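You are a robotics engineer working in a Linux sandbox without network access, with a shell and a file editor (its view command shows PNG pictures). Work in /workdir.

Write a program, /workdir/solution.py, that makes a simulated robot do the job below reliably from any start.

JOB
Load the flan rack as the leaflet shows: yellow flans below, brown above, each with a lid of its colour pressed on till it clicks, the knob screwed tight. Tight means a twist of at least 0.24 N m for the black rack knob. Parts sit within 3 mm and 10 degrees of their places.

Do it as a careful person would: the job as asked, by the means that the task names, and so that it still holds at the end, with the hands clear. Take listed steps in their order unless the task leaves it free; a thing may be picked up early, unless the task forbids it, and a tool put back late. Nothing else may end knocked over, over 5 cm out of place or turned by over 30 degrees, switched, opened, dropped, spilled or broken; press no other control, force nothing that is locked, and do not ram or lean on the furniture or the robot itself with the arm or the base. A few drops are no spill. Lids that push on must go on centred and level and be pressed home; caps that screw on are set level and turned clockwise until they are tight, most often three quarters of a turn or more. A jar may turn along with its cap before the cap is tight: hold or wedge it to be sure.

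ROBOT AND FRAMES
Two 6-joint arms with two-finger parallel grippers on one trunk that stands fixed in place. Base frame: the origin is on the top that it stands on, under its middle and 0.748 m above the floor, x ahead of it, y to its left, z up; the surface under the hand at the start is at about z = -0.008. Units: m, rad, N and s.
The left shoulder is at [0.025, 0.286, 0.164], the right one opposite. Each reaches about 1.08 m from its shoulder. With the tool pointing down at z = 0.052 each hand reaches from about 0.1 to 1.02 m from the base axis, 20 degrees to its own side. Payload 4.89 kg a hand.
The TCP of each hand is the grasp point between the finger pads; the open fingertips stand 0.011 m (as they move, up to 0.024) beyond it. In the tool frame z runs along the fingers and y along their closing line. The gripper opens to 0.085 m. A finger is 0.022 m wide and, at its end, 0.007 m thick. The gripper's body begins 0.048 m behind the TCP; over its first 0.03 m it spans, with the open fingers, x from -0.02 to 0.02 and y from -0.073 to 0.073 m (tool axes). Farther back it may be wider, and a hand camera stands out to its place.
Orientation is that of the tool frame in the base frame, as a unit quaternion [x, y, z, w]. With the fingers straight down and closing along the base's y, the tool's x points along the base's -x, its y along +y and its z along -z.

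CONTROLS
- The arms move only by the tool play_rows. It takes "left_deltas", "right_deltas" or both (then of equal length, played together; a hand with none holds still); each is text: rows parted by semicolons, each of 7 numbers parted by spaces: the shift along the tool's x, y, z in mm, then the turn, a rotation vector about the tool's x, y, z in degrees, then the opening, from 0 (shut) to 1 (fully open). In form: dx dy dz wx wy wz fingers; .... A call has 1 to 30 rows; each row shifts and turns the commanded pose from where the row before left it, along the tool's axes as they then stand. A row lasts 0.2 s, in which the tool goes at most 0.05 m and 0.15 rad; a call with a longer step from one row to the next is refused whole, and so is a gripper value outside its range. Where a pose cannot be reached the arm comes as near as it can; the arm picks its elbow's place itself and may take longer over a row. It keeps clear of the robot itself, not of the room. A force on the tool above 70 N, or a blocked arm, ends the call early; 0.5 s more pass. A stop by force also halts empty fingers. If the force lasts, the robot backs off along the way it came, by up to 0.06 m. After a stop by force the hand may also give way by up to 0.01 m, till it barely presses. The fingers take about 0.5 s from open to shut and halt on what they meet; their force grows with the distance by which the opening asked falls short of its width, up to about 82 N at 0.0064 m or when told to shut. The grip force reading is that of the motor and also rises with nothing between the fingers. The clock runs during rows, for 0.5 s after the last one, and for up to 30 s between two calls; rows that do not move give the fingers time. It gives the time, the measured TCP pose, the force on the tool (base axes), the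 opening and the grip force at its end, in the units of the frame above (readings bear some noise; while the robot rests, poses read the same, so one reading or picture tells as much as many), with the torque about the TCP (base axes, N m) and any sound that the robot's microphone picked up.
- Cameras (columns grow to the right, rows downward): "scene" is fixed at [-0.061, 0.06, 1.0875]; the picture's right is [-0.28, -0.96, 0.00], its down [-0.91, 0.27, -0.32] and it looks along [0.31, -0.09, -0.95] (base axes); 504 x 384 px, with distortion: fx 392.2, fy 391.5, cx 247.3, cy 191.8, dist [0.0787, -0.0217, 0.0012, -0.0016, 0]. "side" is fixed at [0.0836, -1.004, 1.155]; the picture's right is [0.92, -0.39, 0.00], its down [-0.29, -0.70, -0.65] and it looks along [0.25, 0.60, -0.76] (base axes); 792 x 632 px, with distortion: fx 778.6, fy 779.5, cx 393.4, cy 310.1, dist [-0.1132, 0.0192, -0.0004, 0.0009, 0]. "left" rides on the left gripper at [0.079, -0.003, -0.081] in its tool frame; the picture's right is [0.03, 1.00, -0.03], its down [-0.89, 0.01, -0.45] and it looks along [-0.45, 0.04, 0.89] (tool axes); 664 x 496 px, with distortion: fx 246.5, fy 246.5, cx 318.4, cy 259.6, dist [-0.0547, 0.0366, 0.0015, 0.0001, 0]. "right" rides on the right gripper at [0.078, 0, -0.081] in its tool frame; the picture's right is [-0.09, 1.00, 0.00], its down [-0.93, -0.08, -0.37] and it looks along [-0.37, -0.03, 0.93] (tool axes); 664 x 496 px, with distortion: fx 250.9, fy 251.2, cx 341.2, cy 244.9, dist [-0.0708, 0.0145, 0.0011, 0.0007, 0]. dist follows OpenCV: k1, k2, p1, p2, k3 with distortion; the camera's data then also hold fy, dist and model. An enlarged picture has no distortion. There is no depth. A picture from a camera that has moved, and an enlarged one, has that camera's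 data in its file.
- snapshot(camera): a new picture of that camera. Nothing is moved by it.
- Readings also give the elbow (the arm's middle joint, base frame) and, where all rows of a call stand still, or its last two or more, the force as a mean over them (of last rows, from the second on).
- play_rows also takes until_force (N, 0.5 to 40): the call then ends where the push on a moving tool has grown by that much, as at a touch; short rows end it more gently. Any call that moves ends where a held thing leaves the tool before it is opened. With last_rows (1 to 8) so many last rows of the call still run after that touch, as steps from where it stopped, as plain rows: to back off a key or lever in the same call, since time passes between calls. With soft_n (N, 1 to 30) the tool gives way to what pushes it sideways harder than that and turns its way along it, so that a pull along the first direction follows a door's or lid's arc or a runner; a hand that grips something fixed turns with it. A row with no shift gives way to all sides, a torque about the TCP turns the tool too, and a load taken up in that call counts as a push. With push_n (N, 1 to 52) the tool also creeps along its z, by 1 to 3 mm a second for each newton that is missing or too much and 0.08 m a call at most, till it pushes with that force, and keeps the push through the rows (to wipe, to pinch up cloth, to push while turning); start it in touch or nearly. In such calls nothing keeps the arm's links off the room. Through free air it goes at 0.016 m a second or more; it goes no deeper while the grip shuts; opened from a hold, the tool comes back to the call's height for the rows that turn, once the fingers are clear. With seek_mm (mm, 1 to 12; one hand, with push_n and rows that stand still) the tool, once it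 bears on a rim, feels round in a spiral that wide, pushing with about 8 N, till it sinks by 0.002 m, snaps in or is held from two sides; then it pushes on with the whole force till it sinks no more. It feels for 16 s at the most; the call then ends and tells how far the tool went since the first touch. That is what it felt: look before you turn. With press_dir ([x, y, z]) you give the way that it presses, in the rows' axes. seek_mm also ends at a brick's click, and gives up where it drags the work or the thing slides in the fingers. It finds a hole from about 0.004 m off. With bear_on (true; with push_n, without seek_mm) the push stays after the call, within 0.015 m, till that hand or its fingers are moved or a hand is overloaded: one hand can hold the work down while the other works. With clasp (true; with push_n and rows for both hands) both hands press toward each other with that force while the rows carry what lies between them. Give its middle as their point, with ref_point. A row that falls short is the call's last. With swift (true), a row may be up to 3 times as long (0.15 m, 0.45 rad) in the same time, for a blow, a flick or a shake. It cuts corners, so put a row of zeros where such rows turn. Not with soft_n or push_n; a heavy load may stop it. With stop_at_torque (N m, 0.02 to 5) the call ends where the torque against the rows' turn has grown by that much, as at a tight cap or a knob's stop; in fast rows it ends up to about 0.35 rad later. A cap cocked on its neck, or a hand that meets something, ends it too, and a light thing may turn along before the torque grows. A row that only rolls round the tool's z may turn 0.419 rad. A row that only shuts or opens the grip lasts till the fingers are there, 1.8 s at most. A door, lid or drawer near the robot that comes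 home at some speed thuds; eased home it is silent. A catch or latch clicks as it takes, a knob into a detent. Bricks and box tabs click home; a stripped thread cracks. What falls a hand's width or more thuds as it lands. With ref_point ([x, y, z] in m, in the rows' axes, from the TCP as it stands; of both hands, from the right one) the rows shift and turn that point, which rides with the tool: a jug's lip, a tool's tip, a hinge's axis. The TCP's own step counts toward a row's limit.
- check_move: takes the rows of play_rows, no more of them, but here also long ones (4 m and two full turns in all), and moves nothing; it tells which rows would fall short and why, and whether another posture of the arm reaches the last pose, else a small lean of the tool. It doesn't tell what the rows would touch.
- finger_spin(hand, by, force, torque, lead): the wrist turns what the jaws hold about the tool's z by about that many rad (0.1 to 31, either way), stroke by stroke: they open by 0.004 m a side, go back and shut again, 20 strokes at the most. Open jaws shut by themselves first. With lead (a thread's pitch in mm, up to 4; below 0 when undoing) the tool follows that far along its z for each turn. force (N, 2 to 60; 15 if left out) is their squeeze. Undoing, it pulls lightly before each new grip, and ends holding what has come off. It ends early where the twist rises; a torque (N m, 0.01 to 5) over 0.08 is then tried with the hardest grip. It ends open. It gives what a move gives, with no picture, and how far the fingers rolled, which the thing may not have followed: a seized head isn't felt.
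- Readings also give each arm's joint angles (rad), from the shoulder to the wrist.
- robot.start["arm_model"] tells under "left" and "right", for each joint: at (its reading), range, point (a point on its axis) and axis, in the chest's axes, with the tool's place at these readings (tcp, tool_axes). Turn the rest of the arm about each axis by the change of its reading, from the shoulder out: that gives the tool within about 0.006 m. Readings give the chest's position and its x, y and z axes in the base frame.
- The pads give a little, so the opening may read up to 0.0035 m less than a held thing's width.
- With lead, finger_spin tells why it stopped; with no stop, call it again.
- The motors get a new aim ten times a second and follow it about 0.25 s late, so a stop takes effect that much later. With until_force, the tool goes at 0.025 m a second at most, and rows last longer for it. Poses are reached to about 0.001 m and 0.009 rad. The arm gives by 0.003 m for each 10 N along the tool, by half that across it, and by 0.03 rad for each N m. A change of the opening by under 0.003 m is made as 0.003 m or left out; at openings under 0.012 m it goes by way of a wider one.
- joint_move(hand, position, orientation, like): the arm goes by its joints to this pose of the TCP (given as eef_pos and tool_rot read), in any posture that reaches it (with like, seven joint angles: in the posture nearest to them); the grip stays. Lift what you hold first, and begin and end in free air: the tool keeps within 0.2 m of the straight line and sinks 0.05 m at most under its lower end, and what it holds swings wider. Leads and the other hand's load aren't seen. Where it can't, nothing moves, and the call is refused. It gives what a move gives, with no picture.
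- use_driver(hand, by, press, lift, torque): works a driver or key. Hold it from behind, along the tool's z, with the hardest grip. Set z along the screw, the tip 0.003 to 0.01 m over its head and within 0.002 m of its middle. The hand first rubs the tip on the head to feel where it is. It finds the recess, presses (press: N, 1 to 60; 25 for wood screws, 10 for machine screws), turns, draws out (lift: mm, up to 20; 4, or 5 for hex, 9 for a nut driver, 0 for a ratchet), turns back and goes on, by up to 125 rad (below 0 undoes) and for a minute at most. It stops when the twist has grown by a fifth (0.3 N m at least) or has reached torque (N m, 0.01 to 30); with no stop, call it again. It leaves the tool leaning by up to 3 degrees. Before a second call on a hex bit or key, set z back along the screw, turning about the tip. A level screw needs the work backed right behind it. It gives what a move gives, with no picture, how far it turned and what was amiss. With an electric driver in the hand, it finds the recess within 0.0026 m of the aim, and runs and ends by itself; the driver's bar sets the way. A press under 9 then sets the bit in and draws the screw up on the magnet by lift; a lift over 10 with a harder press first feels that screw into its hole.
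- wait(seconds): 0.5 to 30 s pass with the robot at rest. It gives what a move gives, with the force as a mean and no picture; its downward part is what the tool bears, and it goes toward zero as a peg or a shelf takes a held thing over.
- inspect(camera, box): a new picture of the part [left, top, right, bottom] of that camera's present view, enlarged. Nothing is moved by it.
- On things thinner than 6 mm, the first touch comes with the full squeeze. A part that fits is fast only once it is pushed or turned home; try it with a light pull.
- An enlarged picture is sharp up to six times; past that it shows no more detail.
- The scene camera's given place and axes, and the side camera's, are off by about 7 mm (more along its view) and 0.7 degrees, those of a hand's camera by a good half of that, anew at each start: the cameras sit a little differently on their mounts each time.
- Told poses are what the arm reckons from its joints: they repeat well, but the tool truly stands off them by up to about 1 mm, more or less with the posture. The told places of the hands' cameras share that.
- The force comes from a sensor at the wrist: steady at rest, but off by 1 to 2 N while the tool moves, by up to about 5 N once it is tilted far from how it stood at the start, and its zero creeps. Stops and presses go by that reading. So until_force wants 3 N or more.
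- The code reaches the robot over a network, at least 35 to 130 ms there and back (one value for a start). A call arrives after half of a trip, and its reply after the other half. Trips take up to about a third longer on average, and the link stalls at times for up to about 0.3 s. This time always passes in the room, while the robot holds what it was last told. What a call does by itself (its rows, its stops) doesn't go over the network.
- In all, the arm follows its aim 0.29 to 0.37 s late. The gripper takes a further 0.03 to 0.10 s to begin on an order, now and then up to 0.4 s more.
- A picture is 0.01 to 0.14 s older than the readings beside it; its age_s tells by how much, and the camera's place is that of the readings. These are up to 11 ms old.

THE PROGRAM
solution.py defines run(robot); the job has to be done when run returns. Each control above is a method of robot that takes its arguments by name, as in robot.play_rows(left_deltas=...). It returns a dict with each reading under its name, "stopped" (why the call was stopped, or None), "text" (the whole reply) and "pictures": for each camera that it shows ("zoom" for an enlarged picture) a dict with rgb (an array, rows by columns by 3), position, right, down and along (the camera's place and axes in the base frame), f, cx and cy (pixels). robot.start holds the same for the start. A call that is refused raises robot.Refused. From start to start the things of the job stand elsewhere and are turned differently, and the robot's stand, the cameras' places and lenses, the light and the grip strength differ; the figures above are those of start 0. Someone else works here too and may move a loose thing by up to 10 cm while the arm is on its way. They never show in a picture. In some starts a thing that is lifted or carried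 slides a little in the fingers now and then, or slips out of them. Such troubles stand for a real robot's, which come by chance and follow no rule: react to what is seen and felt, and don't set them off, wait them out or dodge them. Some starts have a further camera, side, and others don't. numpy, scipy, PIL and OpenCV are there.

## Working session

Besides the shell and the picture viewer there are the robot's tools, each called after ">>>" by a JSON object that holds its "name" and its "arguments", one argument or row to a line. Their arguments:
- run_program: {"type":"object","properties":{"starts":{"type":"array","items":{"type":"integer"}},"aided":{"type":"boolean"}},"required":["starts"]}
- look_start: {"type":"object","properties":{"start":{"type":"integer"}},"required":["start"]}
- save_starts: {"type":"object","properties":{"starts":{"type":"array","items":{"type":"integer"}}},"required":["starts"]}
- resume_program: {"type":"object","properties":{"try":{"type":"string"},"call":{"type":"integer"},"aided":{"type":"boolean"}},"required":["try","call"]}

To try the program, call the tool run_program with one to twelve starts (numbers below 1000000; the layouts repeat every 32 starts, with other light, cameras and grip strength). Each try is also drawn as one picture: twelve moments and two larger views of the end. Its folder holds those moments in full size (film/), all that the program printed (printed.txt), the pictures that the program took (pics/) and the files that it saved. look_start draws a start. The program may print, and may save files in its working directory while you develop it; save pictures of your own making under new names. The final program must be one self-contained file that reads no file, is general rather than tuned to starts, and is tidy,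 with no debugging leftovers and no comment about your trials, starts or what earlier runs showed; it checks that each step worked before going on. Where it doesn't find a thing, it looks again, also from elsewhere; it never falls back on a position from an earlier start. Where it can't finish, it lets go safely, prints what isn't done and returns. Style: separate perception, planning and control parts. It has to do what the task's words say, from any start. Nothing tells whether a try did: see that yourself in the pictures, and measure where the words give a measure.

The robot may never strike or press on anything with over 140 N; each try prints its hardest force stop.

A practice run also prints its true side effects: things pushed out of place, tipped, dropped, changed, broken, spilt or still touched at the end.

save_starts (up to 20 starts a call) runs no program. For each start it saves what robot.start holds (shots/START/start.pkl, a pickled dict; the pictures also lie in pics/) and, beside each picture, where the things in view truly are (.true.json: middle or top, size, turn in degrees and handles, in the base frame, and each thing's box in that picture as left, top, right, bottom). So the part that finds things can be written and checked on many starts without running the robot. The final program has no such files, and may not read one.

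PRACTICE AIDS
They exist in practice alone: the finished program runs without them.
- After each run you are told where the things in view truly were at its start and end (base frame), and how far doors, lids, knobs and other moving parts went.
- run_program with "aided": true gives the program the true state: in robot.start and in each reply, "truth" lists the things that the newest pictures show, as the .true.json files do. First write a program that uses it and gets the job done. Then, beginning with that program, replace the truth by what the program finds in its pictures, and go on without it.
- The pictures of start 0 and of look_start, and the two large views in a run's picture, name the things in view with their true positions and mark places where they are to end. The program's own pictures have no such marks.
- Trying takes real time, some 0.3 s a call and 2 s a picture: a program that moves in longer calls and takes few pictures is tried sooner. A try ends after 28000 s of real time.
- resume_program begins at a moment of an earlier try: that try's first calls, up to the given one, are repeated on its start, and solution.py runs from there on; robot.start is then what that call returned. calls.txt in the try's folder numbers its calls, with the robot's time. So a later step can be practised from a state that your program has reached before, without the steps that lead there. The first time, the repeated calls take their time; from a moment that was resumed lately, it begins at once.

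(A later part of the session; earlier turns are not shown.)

```bash
cd /workdir; mkdir -p dev; cat > dev/summ.py <<'E'
import pickle,json,glob,numpy as np,cv2
for s in range(32):
    d=pickle.load(open(f'shots/{s}/start.pkl','rb'))
    T={}
    for f in glob.glob(f'shots/{s}/pics/*.true.json'):
        for t in json.load(open(f))['things']:
            T[(t['name'],tuple(t['centre']))]=t
    print('==',s,list(d['pictures']),d['left_eef_pos'],d['right_eef_pos'], {c:p['rgb'].shape[:2] for c,p in d['pictures'].items()})
    if s<4:
      for k,t in sorted(T.items()):
        print('  ',t['name'],t['centre'],t['size'],t['yaw'],t['tilt'],t['foot_top_z'],{a:b for a,b in t.items() if a not in ('name','centre','size','yaw','tilt','foot_top_z','box')})
    else:
      seen=set()
      print('   ',len(T),[ (t['name'][:8],t['size']) for k,t in sorted(T.items()) if not (t['name'] in seen or seen.add(t['name']))], [t['centre'] for t in T.values() if t['name']=='rack foot'], [t['tilt'] for t in T.values() if t['tilt']])
for k in range(4):
    ims=[pickle.load(open(f'shots/{s}/start.pkl','rb'))['pictures']['scene']['rgb'] for s in range(k*8,k*8+8)]
    ims=[cv2.resize(i,(504,384)) for i in ims]+[np.zeros((384,504,3),np.uint8)]
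    cv2.imwrite(f'dev/sc{k}.png',np.vstack([np.hstack(ims[i*3:i*3+3]) for i in range(3)])[:,:,::-1])
E
python3 dev/summ.py
```

```text
== 0 ['scene', 'right', 'left', 'side'] [0.5387, 0.1576, 0.2656] [0.4978, -0.2577, 0.2913] {'scene': (384, 504), 'right': (496, 664), 'left': (496, 664), 'side': (632, 792)}
   brown flan lid [0.163, -0.299, -0.002] [0.057, 0.057, 0.012] -7.0 0 [-0.008, 0.004] {}
   brown flan lid [0.319, -0.259, 0.004] [0.057, 0.057, 0.012] 110.0 0 [-0.002, 0.01] {}
   brown flan lid [0.33, -0.338, 0.004] [0.057, 0.057, 0.012] -141.0 0 [-0.002, 0.01] {}
   coffee flan [0.186, 0.075, 0.019] [0.051, 0.051, 0.042] 97.0 0 [-0.002, 0.041] {}
   coffee flan [0.186, 0.176, 0.019] [0.051, 0.051, 0.042] -45.0 0 [-0.002, 0.041] {}
   coffee flan [0.295, 0.266, 0.019] [0.051, 0.051, 0.042] 0.0 0 [-0.002, 0.041] {}
   egg flan [0.205, 0.262, 0.019] [0.051, 0.051, 0.042] 29.0 0 [-0.002, 0.041] {}
   egg flan [0.28, 0.024, 0.019] [0.051, 0.051, 0.042] 142.0 0 [-0.002, 0.041] {}
   egg flan [0.281, 0.122, 0.019] [0.051, 0.051, 0.042] -82.0 0 [-0.002, 0.041] {}
   rack foot [0.203, -0.091, 0.068] [0.138, 0.138, 0.152] 105.0 0 [-0.008, 0.144] {}
   spoked lid guard [0.412, -0.04, 0.001] [0.102, 0.102, 0.018] -81.0 0 [-0.008, 0.01] {}
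   three-cup tier [0.462, 0.255, 0.02] [0.131, 0.119, 0.055] -86.0 0 [-0.008, 0.047] {}
   three-cup tier [0.574, -0.408, 0.02] [0.131, 0.119, 0.055] -52.0 0 [-0.008, 0.047] {}
   yellow flan lid [0.244, -0.24, 0.004] [0.057, 0.057, 0.012] -85.0 0 [-0.002, 0.01] {}
   yellow flan lid [0.289, -0.437, 0.004] [0.057, 0.057, 0.012] -125.0 0 [-0.002, 0.01] {}
   yellow flan lid [0.372, -0.404, 0.004] [0.057, 0.057, 0.012] 75.0 0 [-0.002, 0.01] {}
== 1 ['scene', 'right', 'left', 'side'] [0.5327, 0.1776, 0.3435] [0.5945, -0.2377, 0.2482] {'scene': (384, 504), 'right': (496, 664), 'left': (496, 664), 'side': (632, 792)}
   brown flan lid [0.287, -0.204, 0.002] [0.056, 0.056, 0.012] -78.0 0 [-0.003, 0.008] {}
   brown flan lid [0.312, -0.279, 0.002] [0.056, 0.056, 0.012] 46.0 0 [-0.003, 0.008] {}
   brown flan lid [0.364, -0.185, 0.002] [0.056, 0.056, 0.012] 55.0 0 [-0.003, 0.008] {}
   coffee flan [0.234, 0.296, 0.017] [0.05, 0.05, 0.042] -33.0 0 [-0.003, 0.038] {}
   coffee flan [0.325, 0.328, 0.017] [0.05, 0.05, 0.042] 47.0 0 [-0.003, 0.038] {}
   coffee flan [0.382, 0.155, 0.017] [0.05, 0.05, 0.042] 105.0 0 [-0.003, 0.038] {}
   egg flan [0.255, 0.217, 0.017] [0.05, 0.05, 0.042] -163.0 0 [-0.003, 0.038] {}
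   egg flan [0.294, 0.134, 0.017] [0.05, 0.05, 0.042] 118.0 0 [-0.003, 0.038] {}
   egg flan [0.349, 0.234, 0.017] [0.05, 0.05, 0.042] -72.0 0 [-0.003, 0.038] {}
   rack foot [0.313, -0.019, 0.065] [0.136, 0.136, 0.149] -79.0 0 [-0.009, 0.14] {}
   spoked lid guard [0.468, 0.059, -0.001] [0.101, 0.101, 0.017] -67.0 0 [-0.009, 0.008] {}
   three-cup tier [0.491, 0.304, 0.018] [0.129, 0.117, 0.054] -79.0 0 [-0.009, 0.045] {}
   three-cup tier [0.576, -0.296, 0.018] [0.129, 0.117, 0.054] -82.0 0 [-0.009, 0.045] {}
   yellow flan lid [0.341, -0.352, 0.002] [0.056, 0.056, 0.012] -47.0 0 [-0.003, 0.008] {}
   yellow flan lid [0.414, -0.25, 0.002] [0.056, 0.056, 0.012] -158.0 0 [-0.003, 0.008] {}
   yellow flan lid [0.43, -0.33, 0.002] [0.056, 0.056, 0.012] 99.0 0 [-0.003, 0.008] {}
== 2 ['scene', 'right', 'left', 'side'] [0.5579, 0.0574, 0.2822] [0.5442, -0.4662, 0.2731] {'scene': (384, 504), 'right': (496, 664), 'left': (496, 664), 'side': (632, 792)}
   brown flan lid [0.205, -0.471, 0.009] [0.057, 0.057, 0.012] 4.0 0 [0.003, 0.015] {}
   brown flan lid [0.212, -0.264, 0.009] [0.057, 0.057, 0.012] 51.0 0 [0.003, 0.015] {}
   brown flan lid [0.297, -0.379, 0.009] [0.057, 0.057, 0.012] 114.0 0 [0.003, 0.015] {}
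   coffee flan [0.28, 0.23, 0.024] [0.052, 0.052, 0.043] -39.0 0 [0.003, 0.045] {}
   coffee flan [0.378, 0.136, 0.024] [0.052, 0.052, 0.043] 10.0 0 [0.003, 0.045] {}
   coffee flan [0.395, 0.213, 0.024] [0.052, 0.052, 0.043] 125.0 0 [0.003, 0.045] {}
   egg flan [0.27, 0.049, 0.024] [0.052, 0.052, 0.043] 115.0 0 [0.003, 0.045] {}
   egg flan [0.305, 0.106, 0.024] [0.052, 0.052, 0.043] -132.0 0 [0.003, 0.045] {}
   egg flan [0.368, 0.042, 0.024] [0.052, 0.052, 0.043] -70.0 0 [0.003, 0.045] {}
   rack foot [0.268, -0.108, 0.073] [0.139, 0.139, 0.153] -3.0 0 [-0.003, 0.15] {}
   spoked lid guard [0.455, -0.071, 0.006] [0.103, 0.103, 0.018] -100.0 0 [-0.003, 0.015] {}
   three-cup tier [0.467, -0.438, 0.025] [0.132, 0.12, 0.056] -112.0 0 [-0.003, 0.053] {}
   three-cup tier [0.58, 0.148, 0.025] [0.132, 0.12, 0.056] -167.0 0 [-0.003, 0.053] {}
   yellow flan lid [0.223, -0.364, 0.009] [0.057, 0.057, 0.012] -101.0 0 [0.003, 0.015] {}
   yellow flan lid [0.305, -0.449, 0.009] [0.057, 0.057, 0.012] 134.0 0 [0.003, 0.015] {}
   yellow flan lid [0.31, -0.29, 0.009] [0.057, 0.057, 0.012] -58.0 0 [0.003, 0.015] {}
== 3 ['scene', 'right', 'left', 'side'] [0.5448, 0.1348, 0.3182] [0.6051, -0.3709, 0.2672] {'scene': (384, 504), 'right': (496, 664), 'left': (496, 664), 'side': (632, 792)}
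   brown flan lid [0.194, -0.414, 0.005] [0.055, 0.055, 0.011] -107.0 0 [-0.001, 0.011] {}
   brown flan lid [0.219, -0.291, 0.011] [0.055, 0.055, 0.011] -170.0 0 [0.005, 0.016] {}
   brown flan lid [0.393, -0.368, 0.011] [0.055, 0.055, 0.011] 99.0 0 [0.005, 0.016] {}
   coffee flan [0.255, 0.228, 0.025] [0.049, 0.049, 0.041] 162.0 0 [0.005, 0.046] {}
   coffee flan [0.32, 0.153, 0.025] [0.049, 0.049, 0.041] 176.0 0 [0.005, 0.046] {}
   coffee flan [0.353, 0.064, 0.025] [0.049, 0.049, 0.041] -48.0 0 [0.005, 0.046] {}
   egg flan [0.241, 0.058, 0.025] [0.049, 0.049, 0.041] -101.0 0 [0.005, 0.046] {}
   egg flan [0.252, 0.151, 0.025] [0.049, 0.049, 0.041] -14.0 0 [0.005, 0.046] {}
   egg flan [0.351, 0.241, 0.025] [0.049, 0.049, 0.041] -80.0 0 [0.005, 0.046] {}
   rack foot [0.285, -0.063, 0.073] [0.133, 0.133, 0.146] -78.0 0 [-0.001, 0.146] {}
   spoked lid guard [0.448, -0.016, 0.008] [0.099, 0.099, 0.017] -102.0 0 [-0.001, 0.016] {}
   three-cup tier [0.53, -0.454, 0.026] [0.126, 0.115, 0.053] 112.0 0 [-0.001, 0.053] {}
   three-cup tier [0.558, 0.229, 0.026] [0.126, 0.115, 0.053] -65.0 0 [-0.001, 0.053] {}
   yellow flan lid [0.287, -0.342, 0.011] [0.055, 0.055, 0.011] -152.0 0 [0.005, 0.016] {}
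   yellow flan lid [0.319, -0.238, 0.011] [0.055, 0.055, 0.011] 109.0 0 [0.005, 0.016] {}
   yellow flan lid [0.328, -0.435, 0.011] [0.055, 0.055, 0.011] 75.0 0 [0.005, 0.016] {}
== 4 ['scene', 'right', 'left', 'side'] [0.5738, 0.4066, 0.272] [0.5566, -0.0712, 0.3397] {'scene': (384, 504), 'right': (496, 664), 'left': (496, 664), 'side': (632, 792)}
    16 [('brown fl', [0.056, 0.056, 0.012]), ('coffee f', [0.05, 0.05, 0.042]), ('egg flan', [0.05, 0.05, 0.042]), ('rack foo', [0.136, 0.136, 0.149]), ('spoked l', [0.101, 0.101, 0.017]), ('three-cu', [0.129, 0.117, 0.054]), ('yellow f', [0.056, 0.056, 0.012])] [[0.3, 0.075, 0.073]] []
== 5 ['scene', 'right', 'left', 'side'] [0.51, 0.2335, 0.2887] [0.5385, -0.1581, 0.3548] {'scene': (384, 504), 'right': (496, 664), 'left': (496, 664), 'side': (632, 792)}
    16 [('brown fl', [0.056, 0.056, 0.012]), ('coffee f', [0.05, 0.05, 0.041]), ('egg flan', [0.05, 0.05, 0.041]), ('rack foo', [0.135, 0.135, 0.148]), ('spoked l', [0.1, 0.1, 0.017]), ('three-cu', [0.128, 0.117, 0.054]), ('yellow f', [0.056, 0.056, 0.012])] [[0.233, -0.017, 0.074]] []
== 6 ['scene', 'right', 'left', 'side'] [0.663, 0.4245, 0.3032] [0.5469, -0.126, 0.2953] {'scene': (384, 504), 'right': (496, 664), 'left': (496, 664), 'side': (632, 792)}
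    16 [('brown fl', [0.056, 0.056, 0.012]), ('coffee f', [0.051, 0.051, 0.042]), ('egg flan', [0.051, 0.051, 0.042]), ('rack foo', [0.136, 0.136, 0.15]), ('spoked l', [0.101, 0.101, 0.018]), ('three-cu', [0.129, 0.118, 0.054]), ('yellow f', [0.056, 0.056, 0.012])] [[0.26, 0.011, 0.071]] [11]
== 7 ['scene', 'right', 'left', 'side'] [0.5145, 0.2227, 0.2449] [0.653, -0.1947, 0.2702] {'scene': (384, 504), 'right': (496, 664), 'left': (496, 664), 'side': (632, 792)}
    16 [('brown fl', [0.056, 0.056, 0.012]), ('coffee f', [0.051, 0.051, 0.042]), ('egg flan', [0.051, 0.051, 0.042]), ('rack foo', [0.137, 0.137, 0.15]), ('spoked l', [0.102, 0.102, 0.018]), ('three-cu', [0.13, 0.118, 0.055]), ('yellow f', [0.056, 0.056, 0.012])] [[0.303, -0.022, 0.068]] []
== 8 ['scene', 'right', 'left', 'side'] [0.5931, 0.2274, 0.3331] [0.4942, -0.2664, 0.3529] {'scene': (384, 504), 'right': (496, 664), 'left': (496, 664), 'side': (632, 792)}
    16 [('brown fl', [0.054, 0.054, 0.011]), ('coffee f', [0.049, 0.049, 0.04]), ('egg flan', [0.049, 0.049, 0.04]), ('rack foo', [0.132, 0.132, 0.145]), ('spoked l', [0.098, 0.098, 0.017]), ('three-cu', [0.125, 0.114, 0.053]), ('yellow f', [0.054, 0.054, 0.011])] [[0.289, -0.058, 0.072]] []
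== 9 ['scene', 'right', 'left', 'side'] [0.6412, 0.3796, 0.2829] [0.5441, -0.1388, 0.3415] {'scene': (384, 504), 'right': (496, 664), 'left': (496, 664), 'side': (632, 792)}
    16 [('brown fl', [0.056, 0.056, 0.012]), ('coffee f', [0.051, 0.051, 0.042]), ('egg flan', [0.051, 0.051, 0.042]), ('rack foo', [0.137, 0.137, 0.151]), ('spoked l', [0.102, 0.102, 0.018]), ('three-cu', [0.13, 0.118, 0.055]), ('yellow f', [0.056, 0.056, 0.012])] [[0.303, 0.05, 0.075]] []
== 10 ['scene', 'right', 'left', 'side'] [0.5026, 0.3622, 0.2592] [0.5493, -0.1156, 0.3009] {'scene': (384, 504), 'right': (496, 664), 'left': (496, 664), 'side': (632, 792)}
    16 [('brown fl', [0.054, 0.054, 0.011]), ('coffee f', [0.049, 0.049, 0.04]), ('egg flan', [0.049, 0.049, 0.04]), ('rack foo', [0.132, 0.132, 0.145]), ('spoked l', [0.098, 0.098, 0.017]), ('three-cu', [0.125, 0.114, 0.053]), ('yellow f', [0.054, 0.054, 0.011])] [[0.285, 0.033, 0.071]] [9]
== 11 ['scene', 'right', 'left', 'side'] [0.4986, 0.2568, 0.3345] [0.5404, -0.1524, 0.3201] {'scene': (384, 504), 'right': (496, 664), 'left': (496, 664), 'side': (632, 792)}
    16 [('brown fl', [0.055, 0.055, 0.011]), ('coffee f', [0.049, 0.049, 0.041]), ('egg flan', [0.049, 0.049, 0.041]), ('rack foo', [0.133, 0.133, 0.146]), ('spoked l', [0.099, 0.099, 0.017]), ('three-cu', [0.126, 0.115, 0.053]), ('yellow f', [0.055, 0.055, 0.011])] [[0.279, 0.031, 0.064]] []
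== 12 ['scene', 'right', 'left', 'side'] [0.5387, 0.4435, 0.3372] [0.539, -0.1555, 0.3419] {'scene': (384, 504), 'right': (496, 664), 'left': (496, 664), 'side': (632, 792)}
    16 [('brown fl', [0.054, 0.054, 0.011]), ('coffee f', [0.049, 0.049, 0.041]), ('egg flan', [0.049, 0.049, 0.041]), ('rack foo', [0.132, 0.132, 0.145]), ('spoked l', [0.098, 0.098, 0.017]), ('three-cu', [0.125, 0.114, 0.053]), ('yellow f', [0.054, 0.054, 0.011])] [[0.283, 0.006, 0.07]] [9]
== 13 ['scene', 'right', 'left', 'side'] [0.4949, 0.3536, 0.3237] [0.5535, -0.0904, 0.3109] {'scene': (384, 504), 'right': (496, 664), 'left': (496, 664), 'side': (632, 792)}
    16 [('brown fl', [0.056, 0.056, 0.012]), ('coffee f', [0.051, 0.051, 0.042]), ('egg flan', [0.051, 0.051, 0.042]), ('rack foo', [0.137, 0.137, 0.151]), ('spoked l', [0.102, 0.102, 0.018]), ('three-cu', [0.13, 0.118, 0.055]), ('yellow f', [0.056, 0.056, 0.012])] [[0.272, 0.046, 0.071]] []
== 14 ['scene', 'right', 'left', 'side'] [0.5215, 0.2058, 0.2903] [0.5016, -0.2505, 0.3466] {'scene': (384, 504), 'right': (496, 664), 'left': (496, 664), 'side': (632, 792)}
    16 [('brown fl', [0.055, 0.055, 0.012]), ('coffee f', [0.05, 0.05, 0.041]), ('egg flan', [0.05, 0.05, 0.041]), ('rack foo', [0.135, 0.135, 0.148]), ('spoked l', [0.1, 0.1, 0.017]), ('three-cu', [0.128, 0.116, 0.054]), ('yellow f', [0.055, 0.055, 0.012])] [[0.258, -0.026, 0.068]] [7]
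== 15 ['scene', 'right', 'left', 'side'] [0.6168, 0.2737, 0.2574] [0.5574, -0.2271, 0.3264] {'scene': (384, 504), 'right': (496, 664), 'left': (496, 664), 'side': (632, 792)}
    16 [('brown fl', [0.055, 0.055, 0.011]), ('coffee f', [0.05, 0.05, 0.041]), ('egg flan', [0.05, 0.05, 0.041]), ('rack foo', [0.133, 0.133, 0.147]), ('spoked l', [0.099, 0.099, 0.017]), ('three-cu', [0.127, 0.115, 0.053]), ('yellow f', [0.055, 0.055, 0.011])] [[0.294, -0.024, 0.072]] []
== 16 ['scene', 'right', 'left', 'side'] [0.5434, 0.1391, 0.3492] [0.6606, -0.3322, 0.2813] {'scene': (384, 504), 'right': (496, 664), 'left': (496, 664), 'side': (632, 792)}
    16 [('brown fl', [0.055, 0.055, 0.011]), ('coffee f', [0.05, 0.05, 0.041]), ('egg flan', [0.05, 0.05, 0.041]), ('rack foo', [0.133, 0.133, 0.147]), ('spoked l', [0.099, 0.099, 0.017]), ('three-cu', [0.127, 0.115, 0.053]), ('yellow f', [0.055, 0.055, 0.011])] [[0.302, -0.063, 0.07]] [11]
== 17 ['scene', 'right', 'left', 'side'] [0.5232, 0.3017, 0.304] [0.5435, -0.1394, 0.2658] {'scene': (384, 504), 'right': (496, 664), 'left': (496, 664), 'side': (632, 792)}
    16 [('brown fl', [0.057, 0.057, 0.012]), ('coffee f', [0.051, 0.051, 0.042]), ('egg flan', [0.051, 0.051, 0.042]), ('rack foo', [0.138, 0.138, 0.152]), ('spoked l', [0.103, 0.103, 0.018]), ('three-cu', [0.131, 0.119, 0.055]), ('yellow f', [0.057, 0.057, 0.012])] [[0.249, -0.028, 0.068]] [13]
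== 18 ['scene', 'right', 'left', 'side'] [0.4696, 0.4392, 0.2661] [0.5548, -0.0846, 0.3277] {'scene': (384, 504), 'right': (496, 664), 'left': (496, 664), 'side': (632, 792)}
    16 [('brown fl', [0.053, 0.053, 0.011]), ('coffee f', [0.048, 0.048, 0.04]), ('egg flan', [0.048, 0.048, 0.04]), ('rack foo', [0.13, 0.13, 0.143]), ('spoked l', [0.096, 0.096, 0.017]), ('three-cu', [0.123, 0.112, 0.052]), ('yellow f', [0.053, 0.053, 0.011])] [[0.269, 0.035, 0.066]] [8]
== 19 ['scene', 'right', 'left', 'side'] [0.5473, 0.1238, 0.325] [0.6613, -0.3818, 0.308] {'scene': (384, 504), 'right': (496, 664), 'left': (496, 664), 'side': (632, 792)}
    16 [('brown fl', [0.054, 0.054, 0.011]), ('coffee f', [0.049, 0.049, 0.04]), ('egg flan', [0.049, 0.049, 0.04]), ('rack foo', [0.132, 0.132, 0.145]), ('spoked l', [0.098, 0.098, 0.017]), ('three-cu', [0.125, 0.114, 0.053]), ('yellow f', [0.054, 0.054, 0.011])] [[0.304, -0.029, 0.07]] []
== 20 ['scene', 'right', 'left', 'side'] [0.5907, 0.4915, 0.3456] [0.4743, -0.0226, 0.2813] {'scene': (384, 504), 'right': (496, 664), 'left': (496, 664), 'side': (632, 792)}
    16 [('brown fl', [0.057, 0.057, 0.012]), ('coffee f', [0.051, 0.051, 0.042]), ('egg flan', [0.051, 0.051, 0.042]), ('rack foo', [0.138, 0.138, 0.152]), ('spoked l', [0.103, 0.103, 0.018]), ('three-cu', [0.131, 0.119, 0.055]), ('yellow f', [0.057, 0.057, 0.012])] [[0.239, 0.049, 0.074]] []
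== 21 ['scene', 'right', 'left', 'side'] [0.5218, 0.315, 0.2575] [0.5127, -0.2271, 0.2721] {'scene': (384, 504), 'right': (496, 664), 'left': (496, 664), 'side': (632, 792)}
    16 [('brown fl', [0.054, 0.054, 0.011]), ('coffee f', [0.049, 0.049, 0.04]), ('egg flan', [0.049, 0.049, 0.04]), ('rack foo', [0.131, 0.131, 0.144]), ('spoked l', [0.097, 0.097, 0.017]), ('three-cu', [0.124, 0.113, 0.052]), ('yellow f', [0.054, 0.054, 0.011])] [[0.315, -0.007, 0.064]] [13]
== 22 ['scene', 'right', 'left', 'side'] [0.5351, 0.1707, 0.3406] [0.572, -0.3556, 0.2456] {'scene': (384, 504), 'right': (496, 664), 'left': (496, 664), 'side': (632, 792)}
    16 [('brown fl', [0.054, 0.054, 0.011]), ('coffee f', [0.049, 0.049, 0.041]), ('egg flan', [0.049, 0.049, 0.041]), ('rack foo', [0.132, 0.132, 0.145]), ('spoked l', [0.098, 0.098, 0.017]), ('three-cu', [0.125, 0.114, 0.053]), ('yellow f', [0.054, 0.054, 0.011])] [[0.245, -0.091, 0.068]] []
== 23 ['scene', 'right', 'left', 'side'] [0.518, 0.2143, 0.2743] [0.5058, -0.2433, 0.2483] {'scene': (384, 504), 'right': (496, 664), 'left': (496, 664), 'side': (632, 792)}
    16 [('brown fl', [0.057, 0.057, 0.012]), ('coffee f', [0.052, 0.052, 0.043]), ('egg flan', [0.052, 0.052, 0.043]), ('rack foo', [0.14, 0.14, 0.154]), ('spoked l', [0.104, 0.104, 0.018]), ('three-cu', [0.133, 0.121, 0.056]), ('yellow f', [0.057, 0.057, 0.012])] [[0.246, -0.049, 0.075]] [8]
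== 24 ['scene', 'right', 'left', 'side'] [0.5449, 0.1345, 0.2908] [0.5266, -0.3507, 0.256] {'scene': (384, 504), 'right': (496, 664), 'left': (496, 664), 'side': (632, 792)}
    16 [('brown fl', [0.056, 0.056, 0.012]), ('coffee f', [0.051, 0.051, 0.042]), ('egg flan', [0.051, 0.051, 0.042]), ('rack foo', [0.136, 0.136, 0.15]), ('spoked l', [0.101, 0.101, 0.018]), ('three-cu', [0.129, 0.118, 0.055]), ('yellow f', [0.056, 0.056, 0.012])] [[0.29, -0.077, 0.067]] [9, 8]
== 25 ['scene', 'right', 'left', 'side'] [0.5391, 0.1543, 0.333] [0.6534, -0.2821, 0.2721] {'scene': (384, 504), 'right': (496, 664), 'left': (496, 664), 'side': (632, 792)}
    16 [('brown fl', [0.055, 0.055, 0.012]), ('coffee f', [0.05, 0.05, 0.041]), ('egg flan', [0.05, 0.05, 0.041]), ('rack foo', [0.135, 0.135, 0.148]), ('spoked l', [0.1, 0.1, 0.017]), ('three-cu', [0.128, 0.116, 0.054]), ('yellow f', [0.055, 0.055, 0.012])] [[0.288, -0.026, 0.067]] []
== 26 ['scene', 'right', 'left', 'side'] [0.6704, 0.3423, 0.2732] [0.6787, -0.2813, 0.2754] {'scene': (384, 504), 'right': (496, 664), 'left': (496, 664), 'side': (632, 792)}
    16 [('brown fl', [0.053, 0.053, 0.011]), ('coffee f', [0.048, 0.048, 0.04]), ('egg flan', [0.048, 0.048, 0.04]), ('rack foo', [0.13, 0.13, 0.143]), ('spoked l', [0.096, 0.096, 0.017]), ('three-cu', [0.123, 0.112, 0.052]), ('yellow f', [0.053, 0.053, 0.011])] [[0.313, 0.053, 0.067]] []
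== 27 ['scene', 'right', 'left', 'side'] [0.6459, 0.2147, 0.2734] [0.5317, -0.1788, 0.3032] {'scene': (384, 504), 'right': (496, 664), 'left': (496, 664), 'side': (632, 792)}
    16 [('brown fl', [0.055, 0.055, 0.012]), ('coffee f', [0.05, 0.05, 0.041]), ('egg flan', [0.05, 0.05, 0.041]), ('rack foo', [0.135, 0.135, 0.148]), ('spoked l', [0.1, 0.1, 0.017]), ('three-cu', [0.128, 0.116, 0.054]), ('yellow f', [0.055, 0.055, 0.012])] [[0.288, 0.018, 0.064]] []
== 28 ['scene', 'right', 'left', 'side'] [0.6021, 0.2302, 0.2634] [0.5567, -0.2657, 0.2389] {'scene': (384, 504), 'right': (496, 664), 'left': (496, 664), 'side': (632, 792)}
    16 [('brown fl', [0.054, 0.054, 0.011]), ('coffee f', [0.049, 0.049, 0.04]), ('egg flan', [0.049, 0.049, 0.04]), ('rack foo', [0.131, 0.131, 0.145]), ('spoked l', [0.098, 0.098, 0.017]), ('three-cu', [0.125, 0.114, 0.053]), ('yellow f', [0.054, 0.054, 0.011])] [[0.319, -0.036, 0.062]] []
== 29 ['scene', 'right', 'left', 'side'] [0.6066, 0.1139, 0.2654] [0.6371, -0.4469, 0.2631] {'scene': (384, 504), 'right': (496, 664), 'left': (496, 664), 'side': (632, 792)}
    16 [('brown fl', [0.057, 0.057, 0.012]), ('coffee f', [0.052, 0.052, 0.043]), ('egg flan', [0.052, 0.052, 0.043]), ('rack foo', [0.139, 0.139, 0.153]), ('spoked l', [0.103, 0.103, 0.018]), ('three-cu', [0.132, 0.12, 0.055]), ('yellow f', [0.057, 0.057, 0.012])] [[0.268, -0.106, 0.074]] []
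== 30 ['scene', 'right', 'left', 'side'] [0.56, 0.2113, 0.2651] [0.5997, -0.2092, 0.3362] {'scene': (384, 504), 'right': (496, 664), 'left': (496, 664), 'side': (632, 792)}
    16 [('brown fl', [0.053, 0.053, 0.011]), ('coffee f', [0.048, 0.048, 0.04]), ('egg flan', [0.048, 0.048, 0.04]), ('rack foo', [0.13, 0.13, 0.143]), ('spoked l', [0.096, 0.096, 0.017]), ('three-cu', [0.123, 0.112, 0.052]), ('yellow f', [0.053, 0.053, 0.011])] [[0.29, 0.0, 0.064]] []
== 31 ['scene', 'right', 'left', 'side'] [0.5803, 0.3973, 0.245] [0.5754, -0.1578, 0.3278] {'scene': (384, 504), 'right': (496, 664), 'left': (496, 664), 'side': (632, 792)}
    16 [('brown fl', [0.057, 0.057, 0.012]), ('coffee f', [0.052, 0.052, 0.043]), ('egg flan', [0.052, 0.052, 0.043]), ('rack foo', [0.14, 0.14, 0.154]), ('spoked l', [0.104, 0.104, 0.018]), ('three-cu', [0.133, 0.121, 0.056]), ('yellow f', [0.057, 0.057, 0.012])] [[0.23, 0.025, 0.07]] [6]
```

View /workdir/dev/sc0.png

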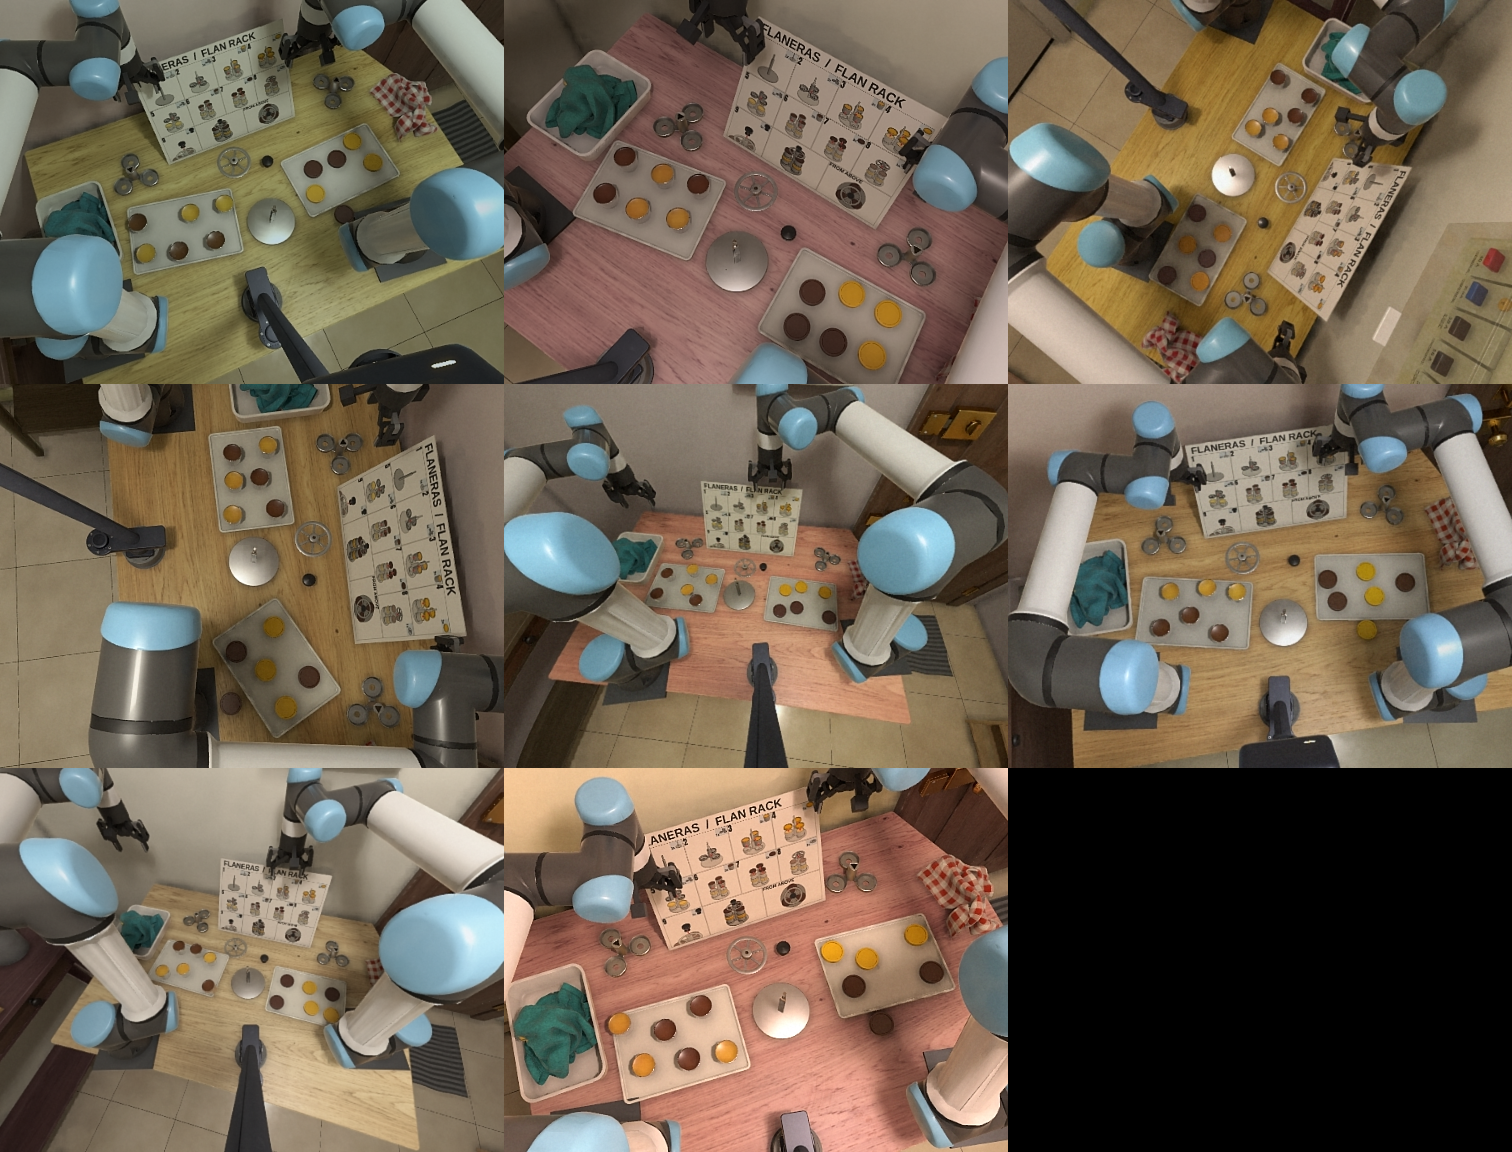

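View /workdir/dev/sc1.png

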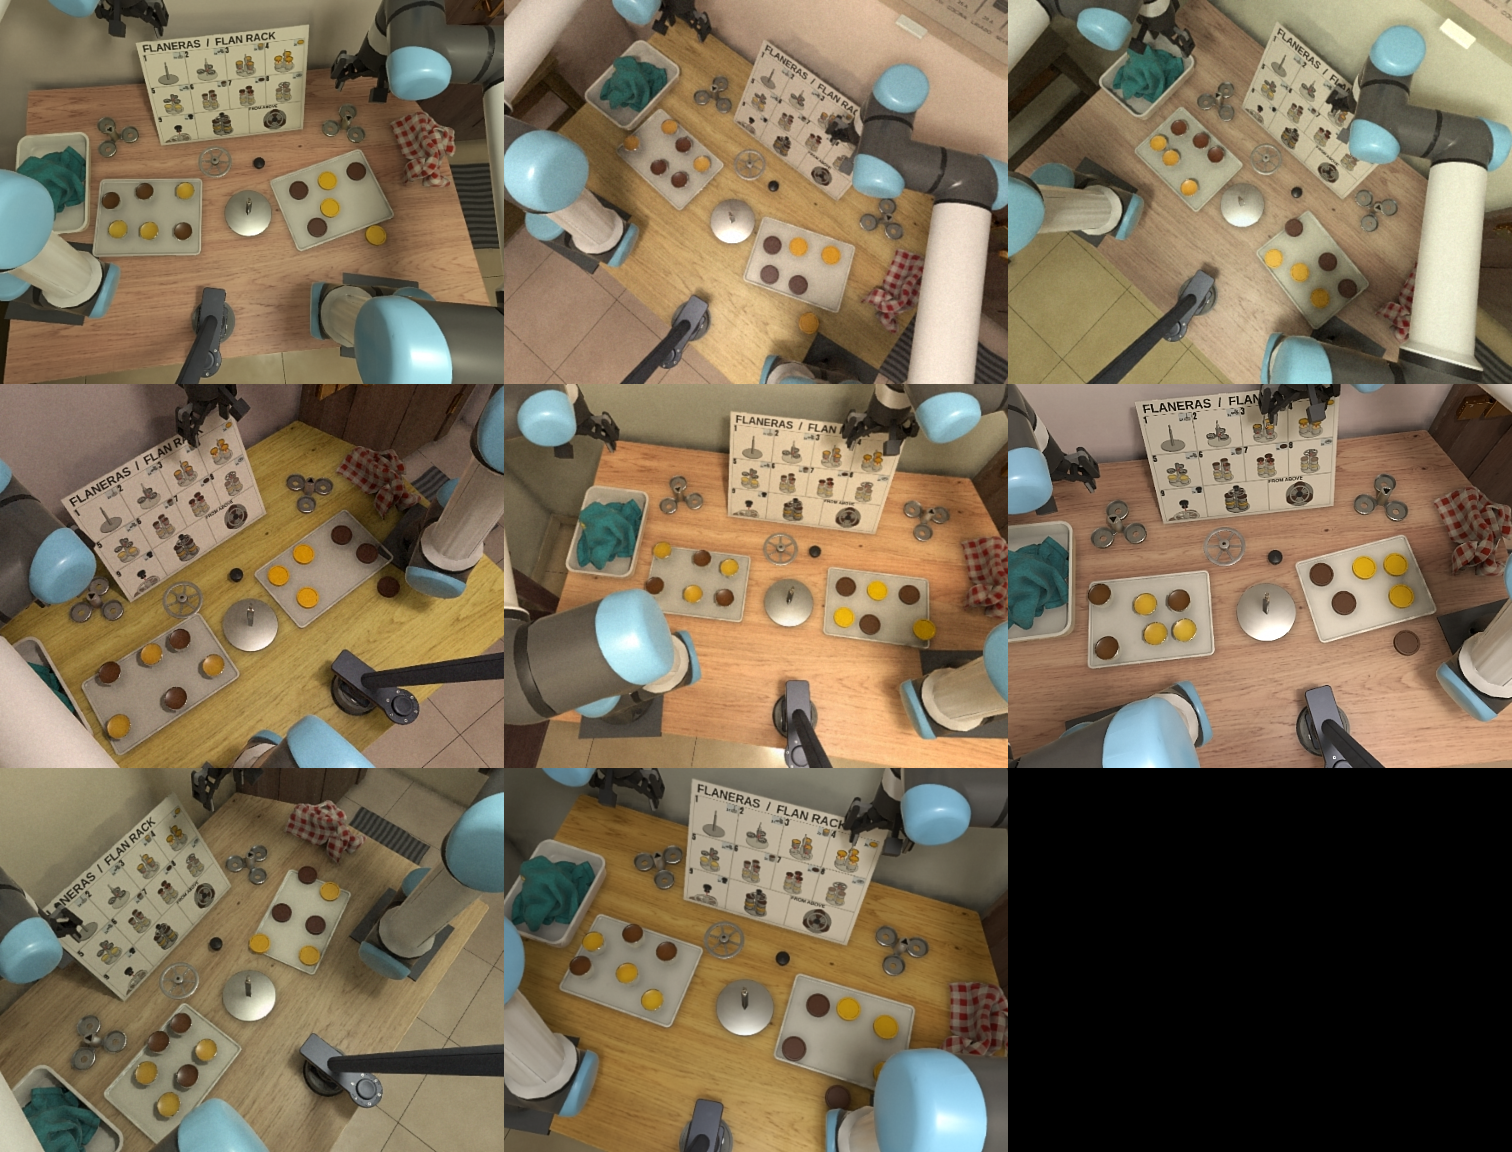

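View /workdir/dev/sc2.png

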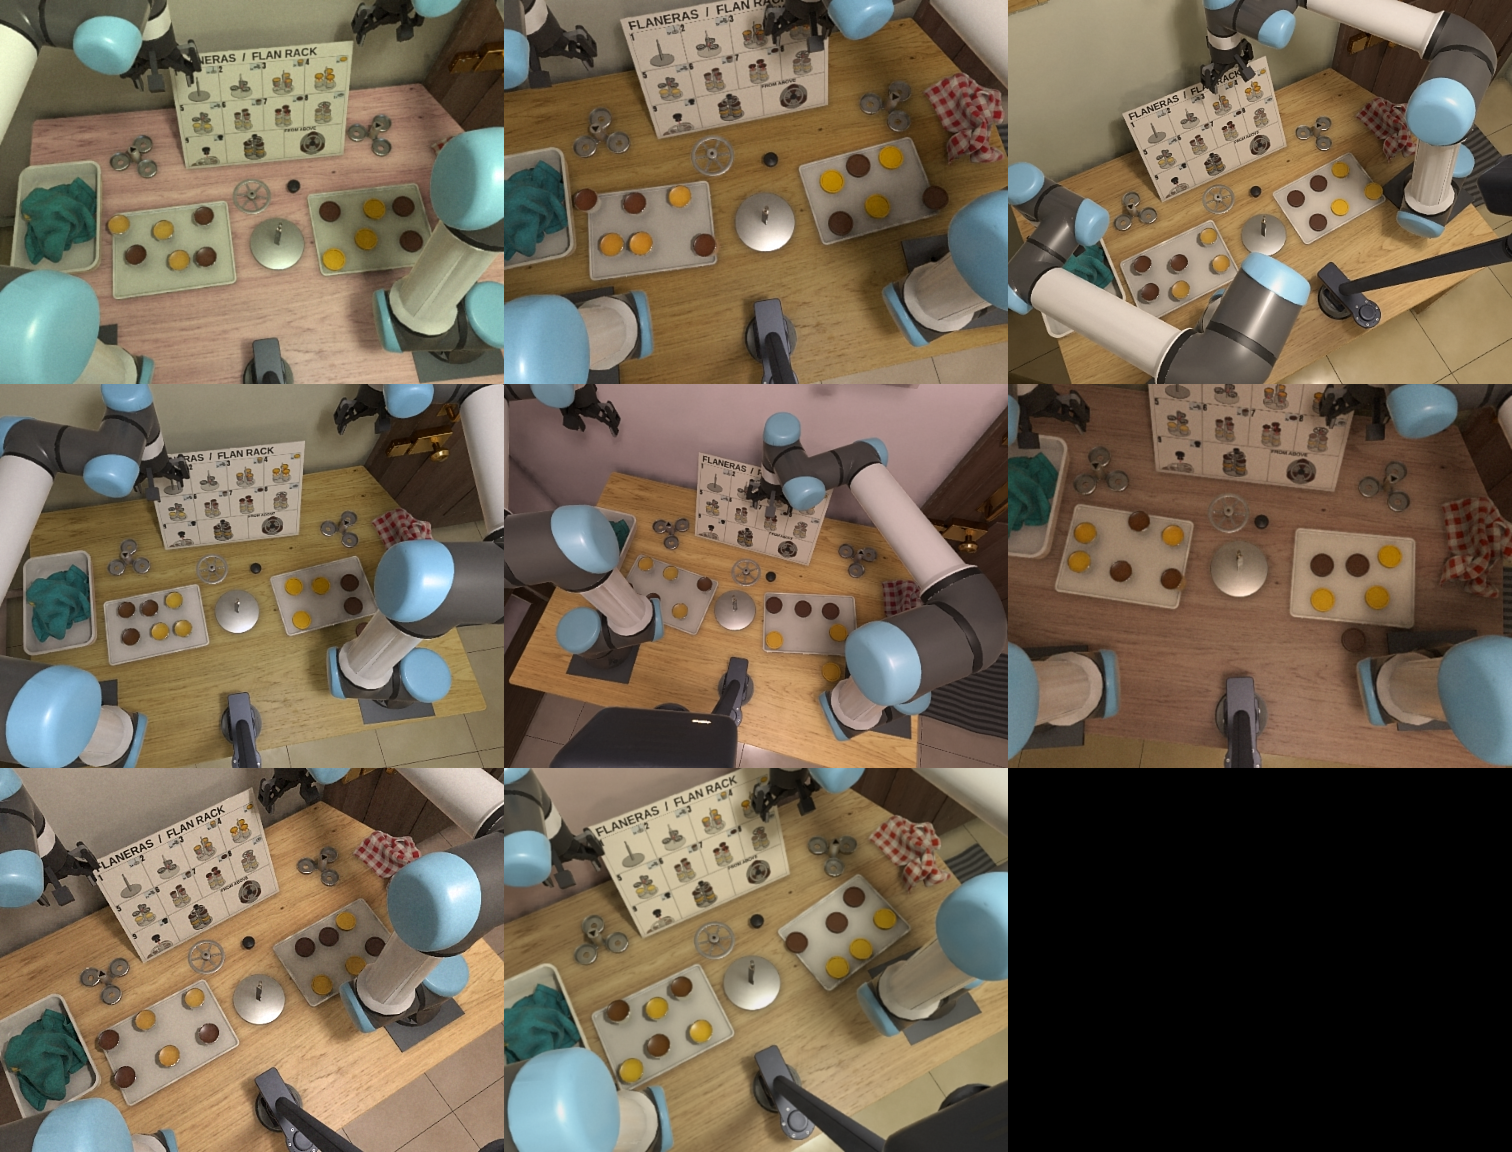

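View /workdir/dev/sc3.png

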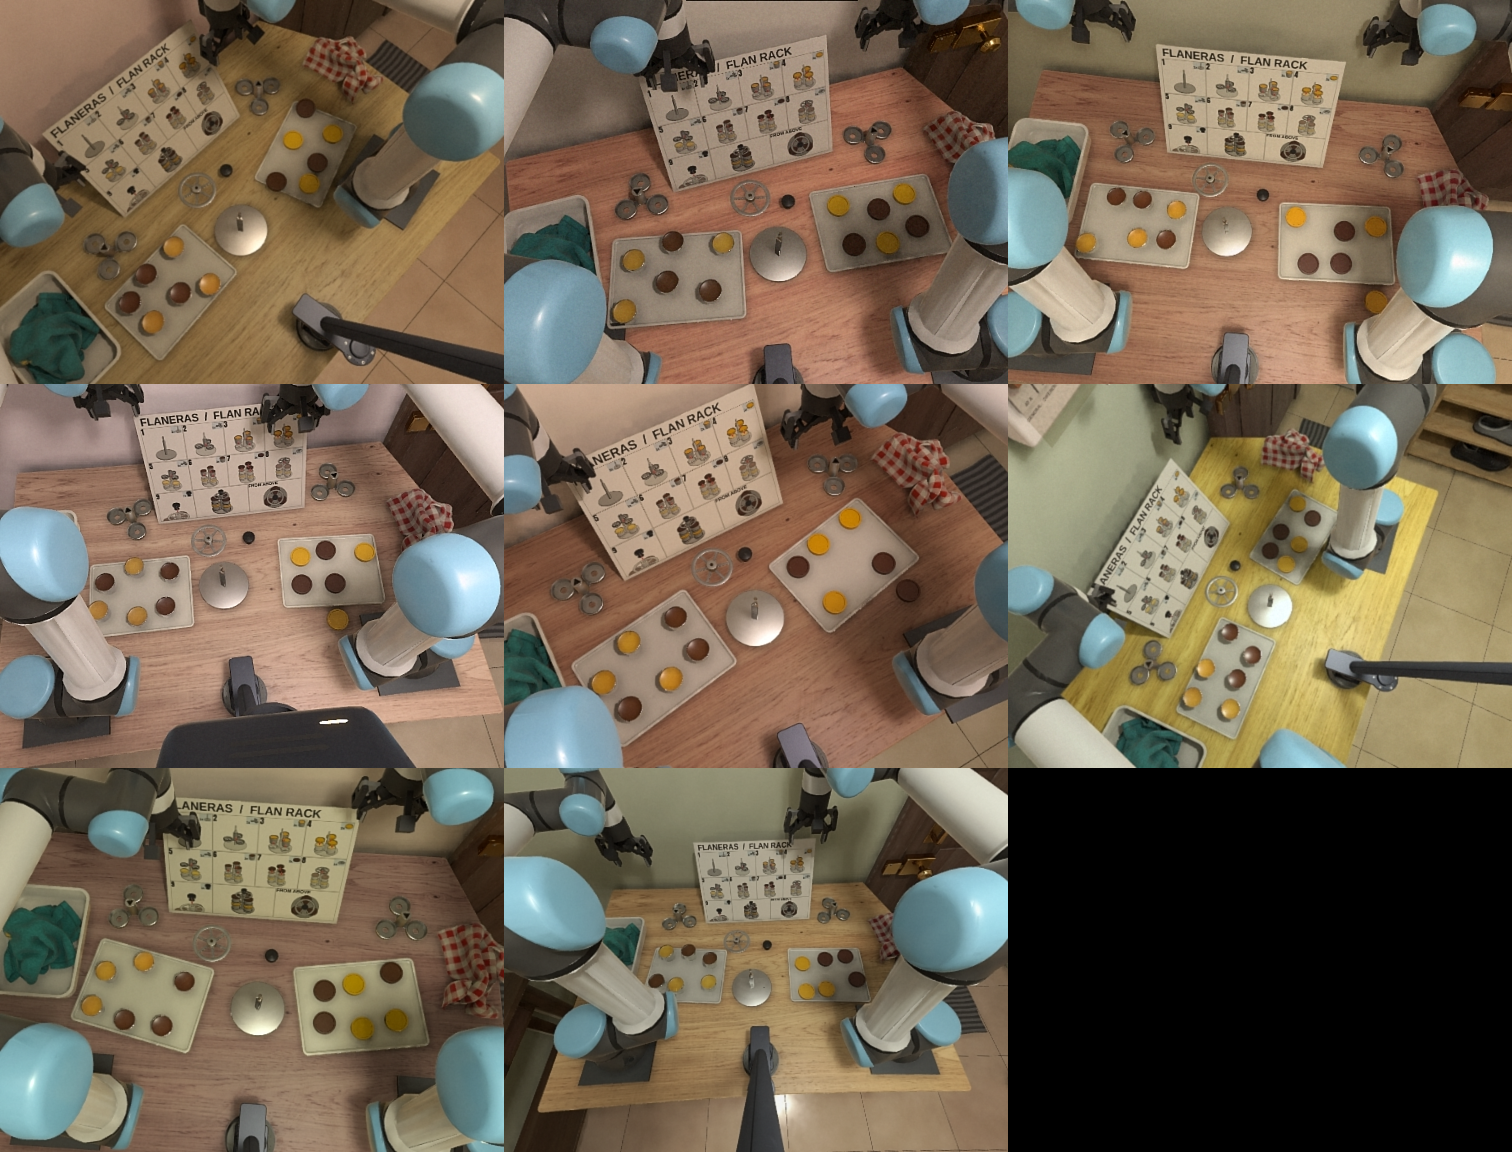

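```bash
cd /workdir; cat > dev/base0.py <<'E'
import numpy as np, cv2, pickle, json
from scipy.spatial.transform import Rotation as Rot
def down(yaw=0., pitch=0.):
    return (Rot.from_euler('z',yaw,degrees=True)*Rot.from_quat([0,1,0,0])*Rot.from_euler('y',pitch,degrees=True))
class Arm:
    def __init__(s,robot,side):
        s.r=robot; s.side=side; s.take(robot.start); s.g=min(1,s.w/0.085); s.cp=s.p.copy(); s.cR=s.R
    def take(s,o):
        s.o=o
        s.p=np.array(o[s.side+'_eef_pos']); s.R=Rot.from_quat(o[s.side+'_tool_rot']); s.w=o[s.side+'_gripper_width']
        s.F=np.array(o[s.side+'_contact_force']); s.T=np.array(o[s.side+'_wrist_torque'])
    def rows(s,p,R,step=0.045,g=None,n=None):
        p=np.array(p,float)
        rv=(s.cR.inv()*R).as_rotvec()
        n=n or max(1,int(np.ceil(max(np.linalg.norm(p-s.cp)/step,np.linalg.norm(rv)/0.14))))
        out=[]; Rc=s.cR
        if g is not None: s.g=g
        for i in range(n):
            out.append([*(Rc.inv().apply((p-s.cp)/n)*1000),*np.degrees(rv/n),s.g]); Rc=Rc*Rot.from_rotvec(rv/n)
        s.cp=p; s.cR=R
        return out
    def play(s,rows,**k):
        for i in range(0,len(rows),30):
            o=s.r.play_rows(**{s.side+'_deltas':'; '.join(' '.join('%.4f'%v for v in r) for r in rows[i:i+30])},**k); s.take(o)
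            if o['stopped']:
                print('STOP',o['stopped']); s.cp=s.p.copy(); s.cR=s.R; break
        return o
    def go(s,p,R=None,step=0.045,g=None,n=None,**k):
        o=s.play(s.rows(p,R if R is not None else s.cR,step,g,n),**k)
        print(s.side,'t',o['t'],'p',s.p,'err',np.round((s.p-p)*1000,1),np.round(np.degrees((s.cR.inv()*s.R).as_rotvec()),2),'F',s.F,'T',s.T,'w',s.w,o[s.side+'_grasp_force'])
        return o
    def grip(s,w):
        return s.go(s.cp,g=w/0.085)
def proj(c,P):
    d=np.array(P)-c['position']; x=d@c['right']/(d@c['along']); y=d@c['down']/(d@c['along'])
    k=c.get('dist',np.zeros(5)); r=x*x+y*y; a=1+k[0]*r+k[1]*r*r
    return np.array([c['f']*x*a+c['cx'],c.get('fy',c['f'])*y*a+c['cy']])
def zoom(robot,name,c,P,rad):
    u=proj(c,P); h=rad*c['f']/((np.array(P)-c['position'])@c['along'])
    H,W=c['rgb'].shape[:2]
    o=robot.inspect(camera=name,box=[max(0,int(u[0]-h)),max(0,int(u[1]-h)),min(W,int(u[0]+h)),min(H,int(u[1]+h))])
    z=o['pictures']['zoom']; print('zoom',name,2*h,z['rgb'].shape,z['f'],o.get('t'))
    return o
E
cat dev/base0.py > solution.py; cat >> solution.py <<'E'
def run(robot):
    st=robot.start
    print(st['truth'])
    T=st['truth'] if isinstance(st['truth'],list) else st['truth']['things']
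    sc=st['pictures']['scene']; sd=st['pictures']['side']
    o=robot.inspect(camera='scene',box=[130,20,315,150]); print(o['text'],o.keys(),{k:v for k,v in o['pictures']['zoom'].items() if k!='rgb'})
    for b in ([135,35,230,105],[215,25,310,95],[145,80,240,150],[215,70,310,140]):
        robot.inspect(camera='scene',box=b)
    L=Arm(robot,'left'); R=Arm(robot,'right')
    get=lambda n:[np.array(t['centre']) for t in T if t['name']==n]
    foot=get('rack foot')[0]
    o=R.go([foot[0]+0.03,foot[1]-0.02,0.22],down(0)); print(o['text'],o.keys(),o['pictures'].keys())
    o=robot.snapshot(camera='right'); print(o['text'],o.keys()); c=o['pictures']['right']
    zoom(robot,'right',c,foot,0.09)
    zoom(robot,'right',c,foot+[0,0,0.05],0.03)
    zoom(robot,'right',c,get('spoked lid guard')[0],0.06)
    zoom(robot,'side',sd,foot,0.1)
    for t in get('three-cup tier'): zoom(robot,'side',sd,t,0.08)
    zoom(robot,'side',sd,get('spoked lid guard')[0]+[0,-0.05,0],0.12)
E
```

```text
(no output)
```

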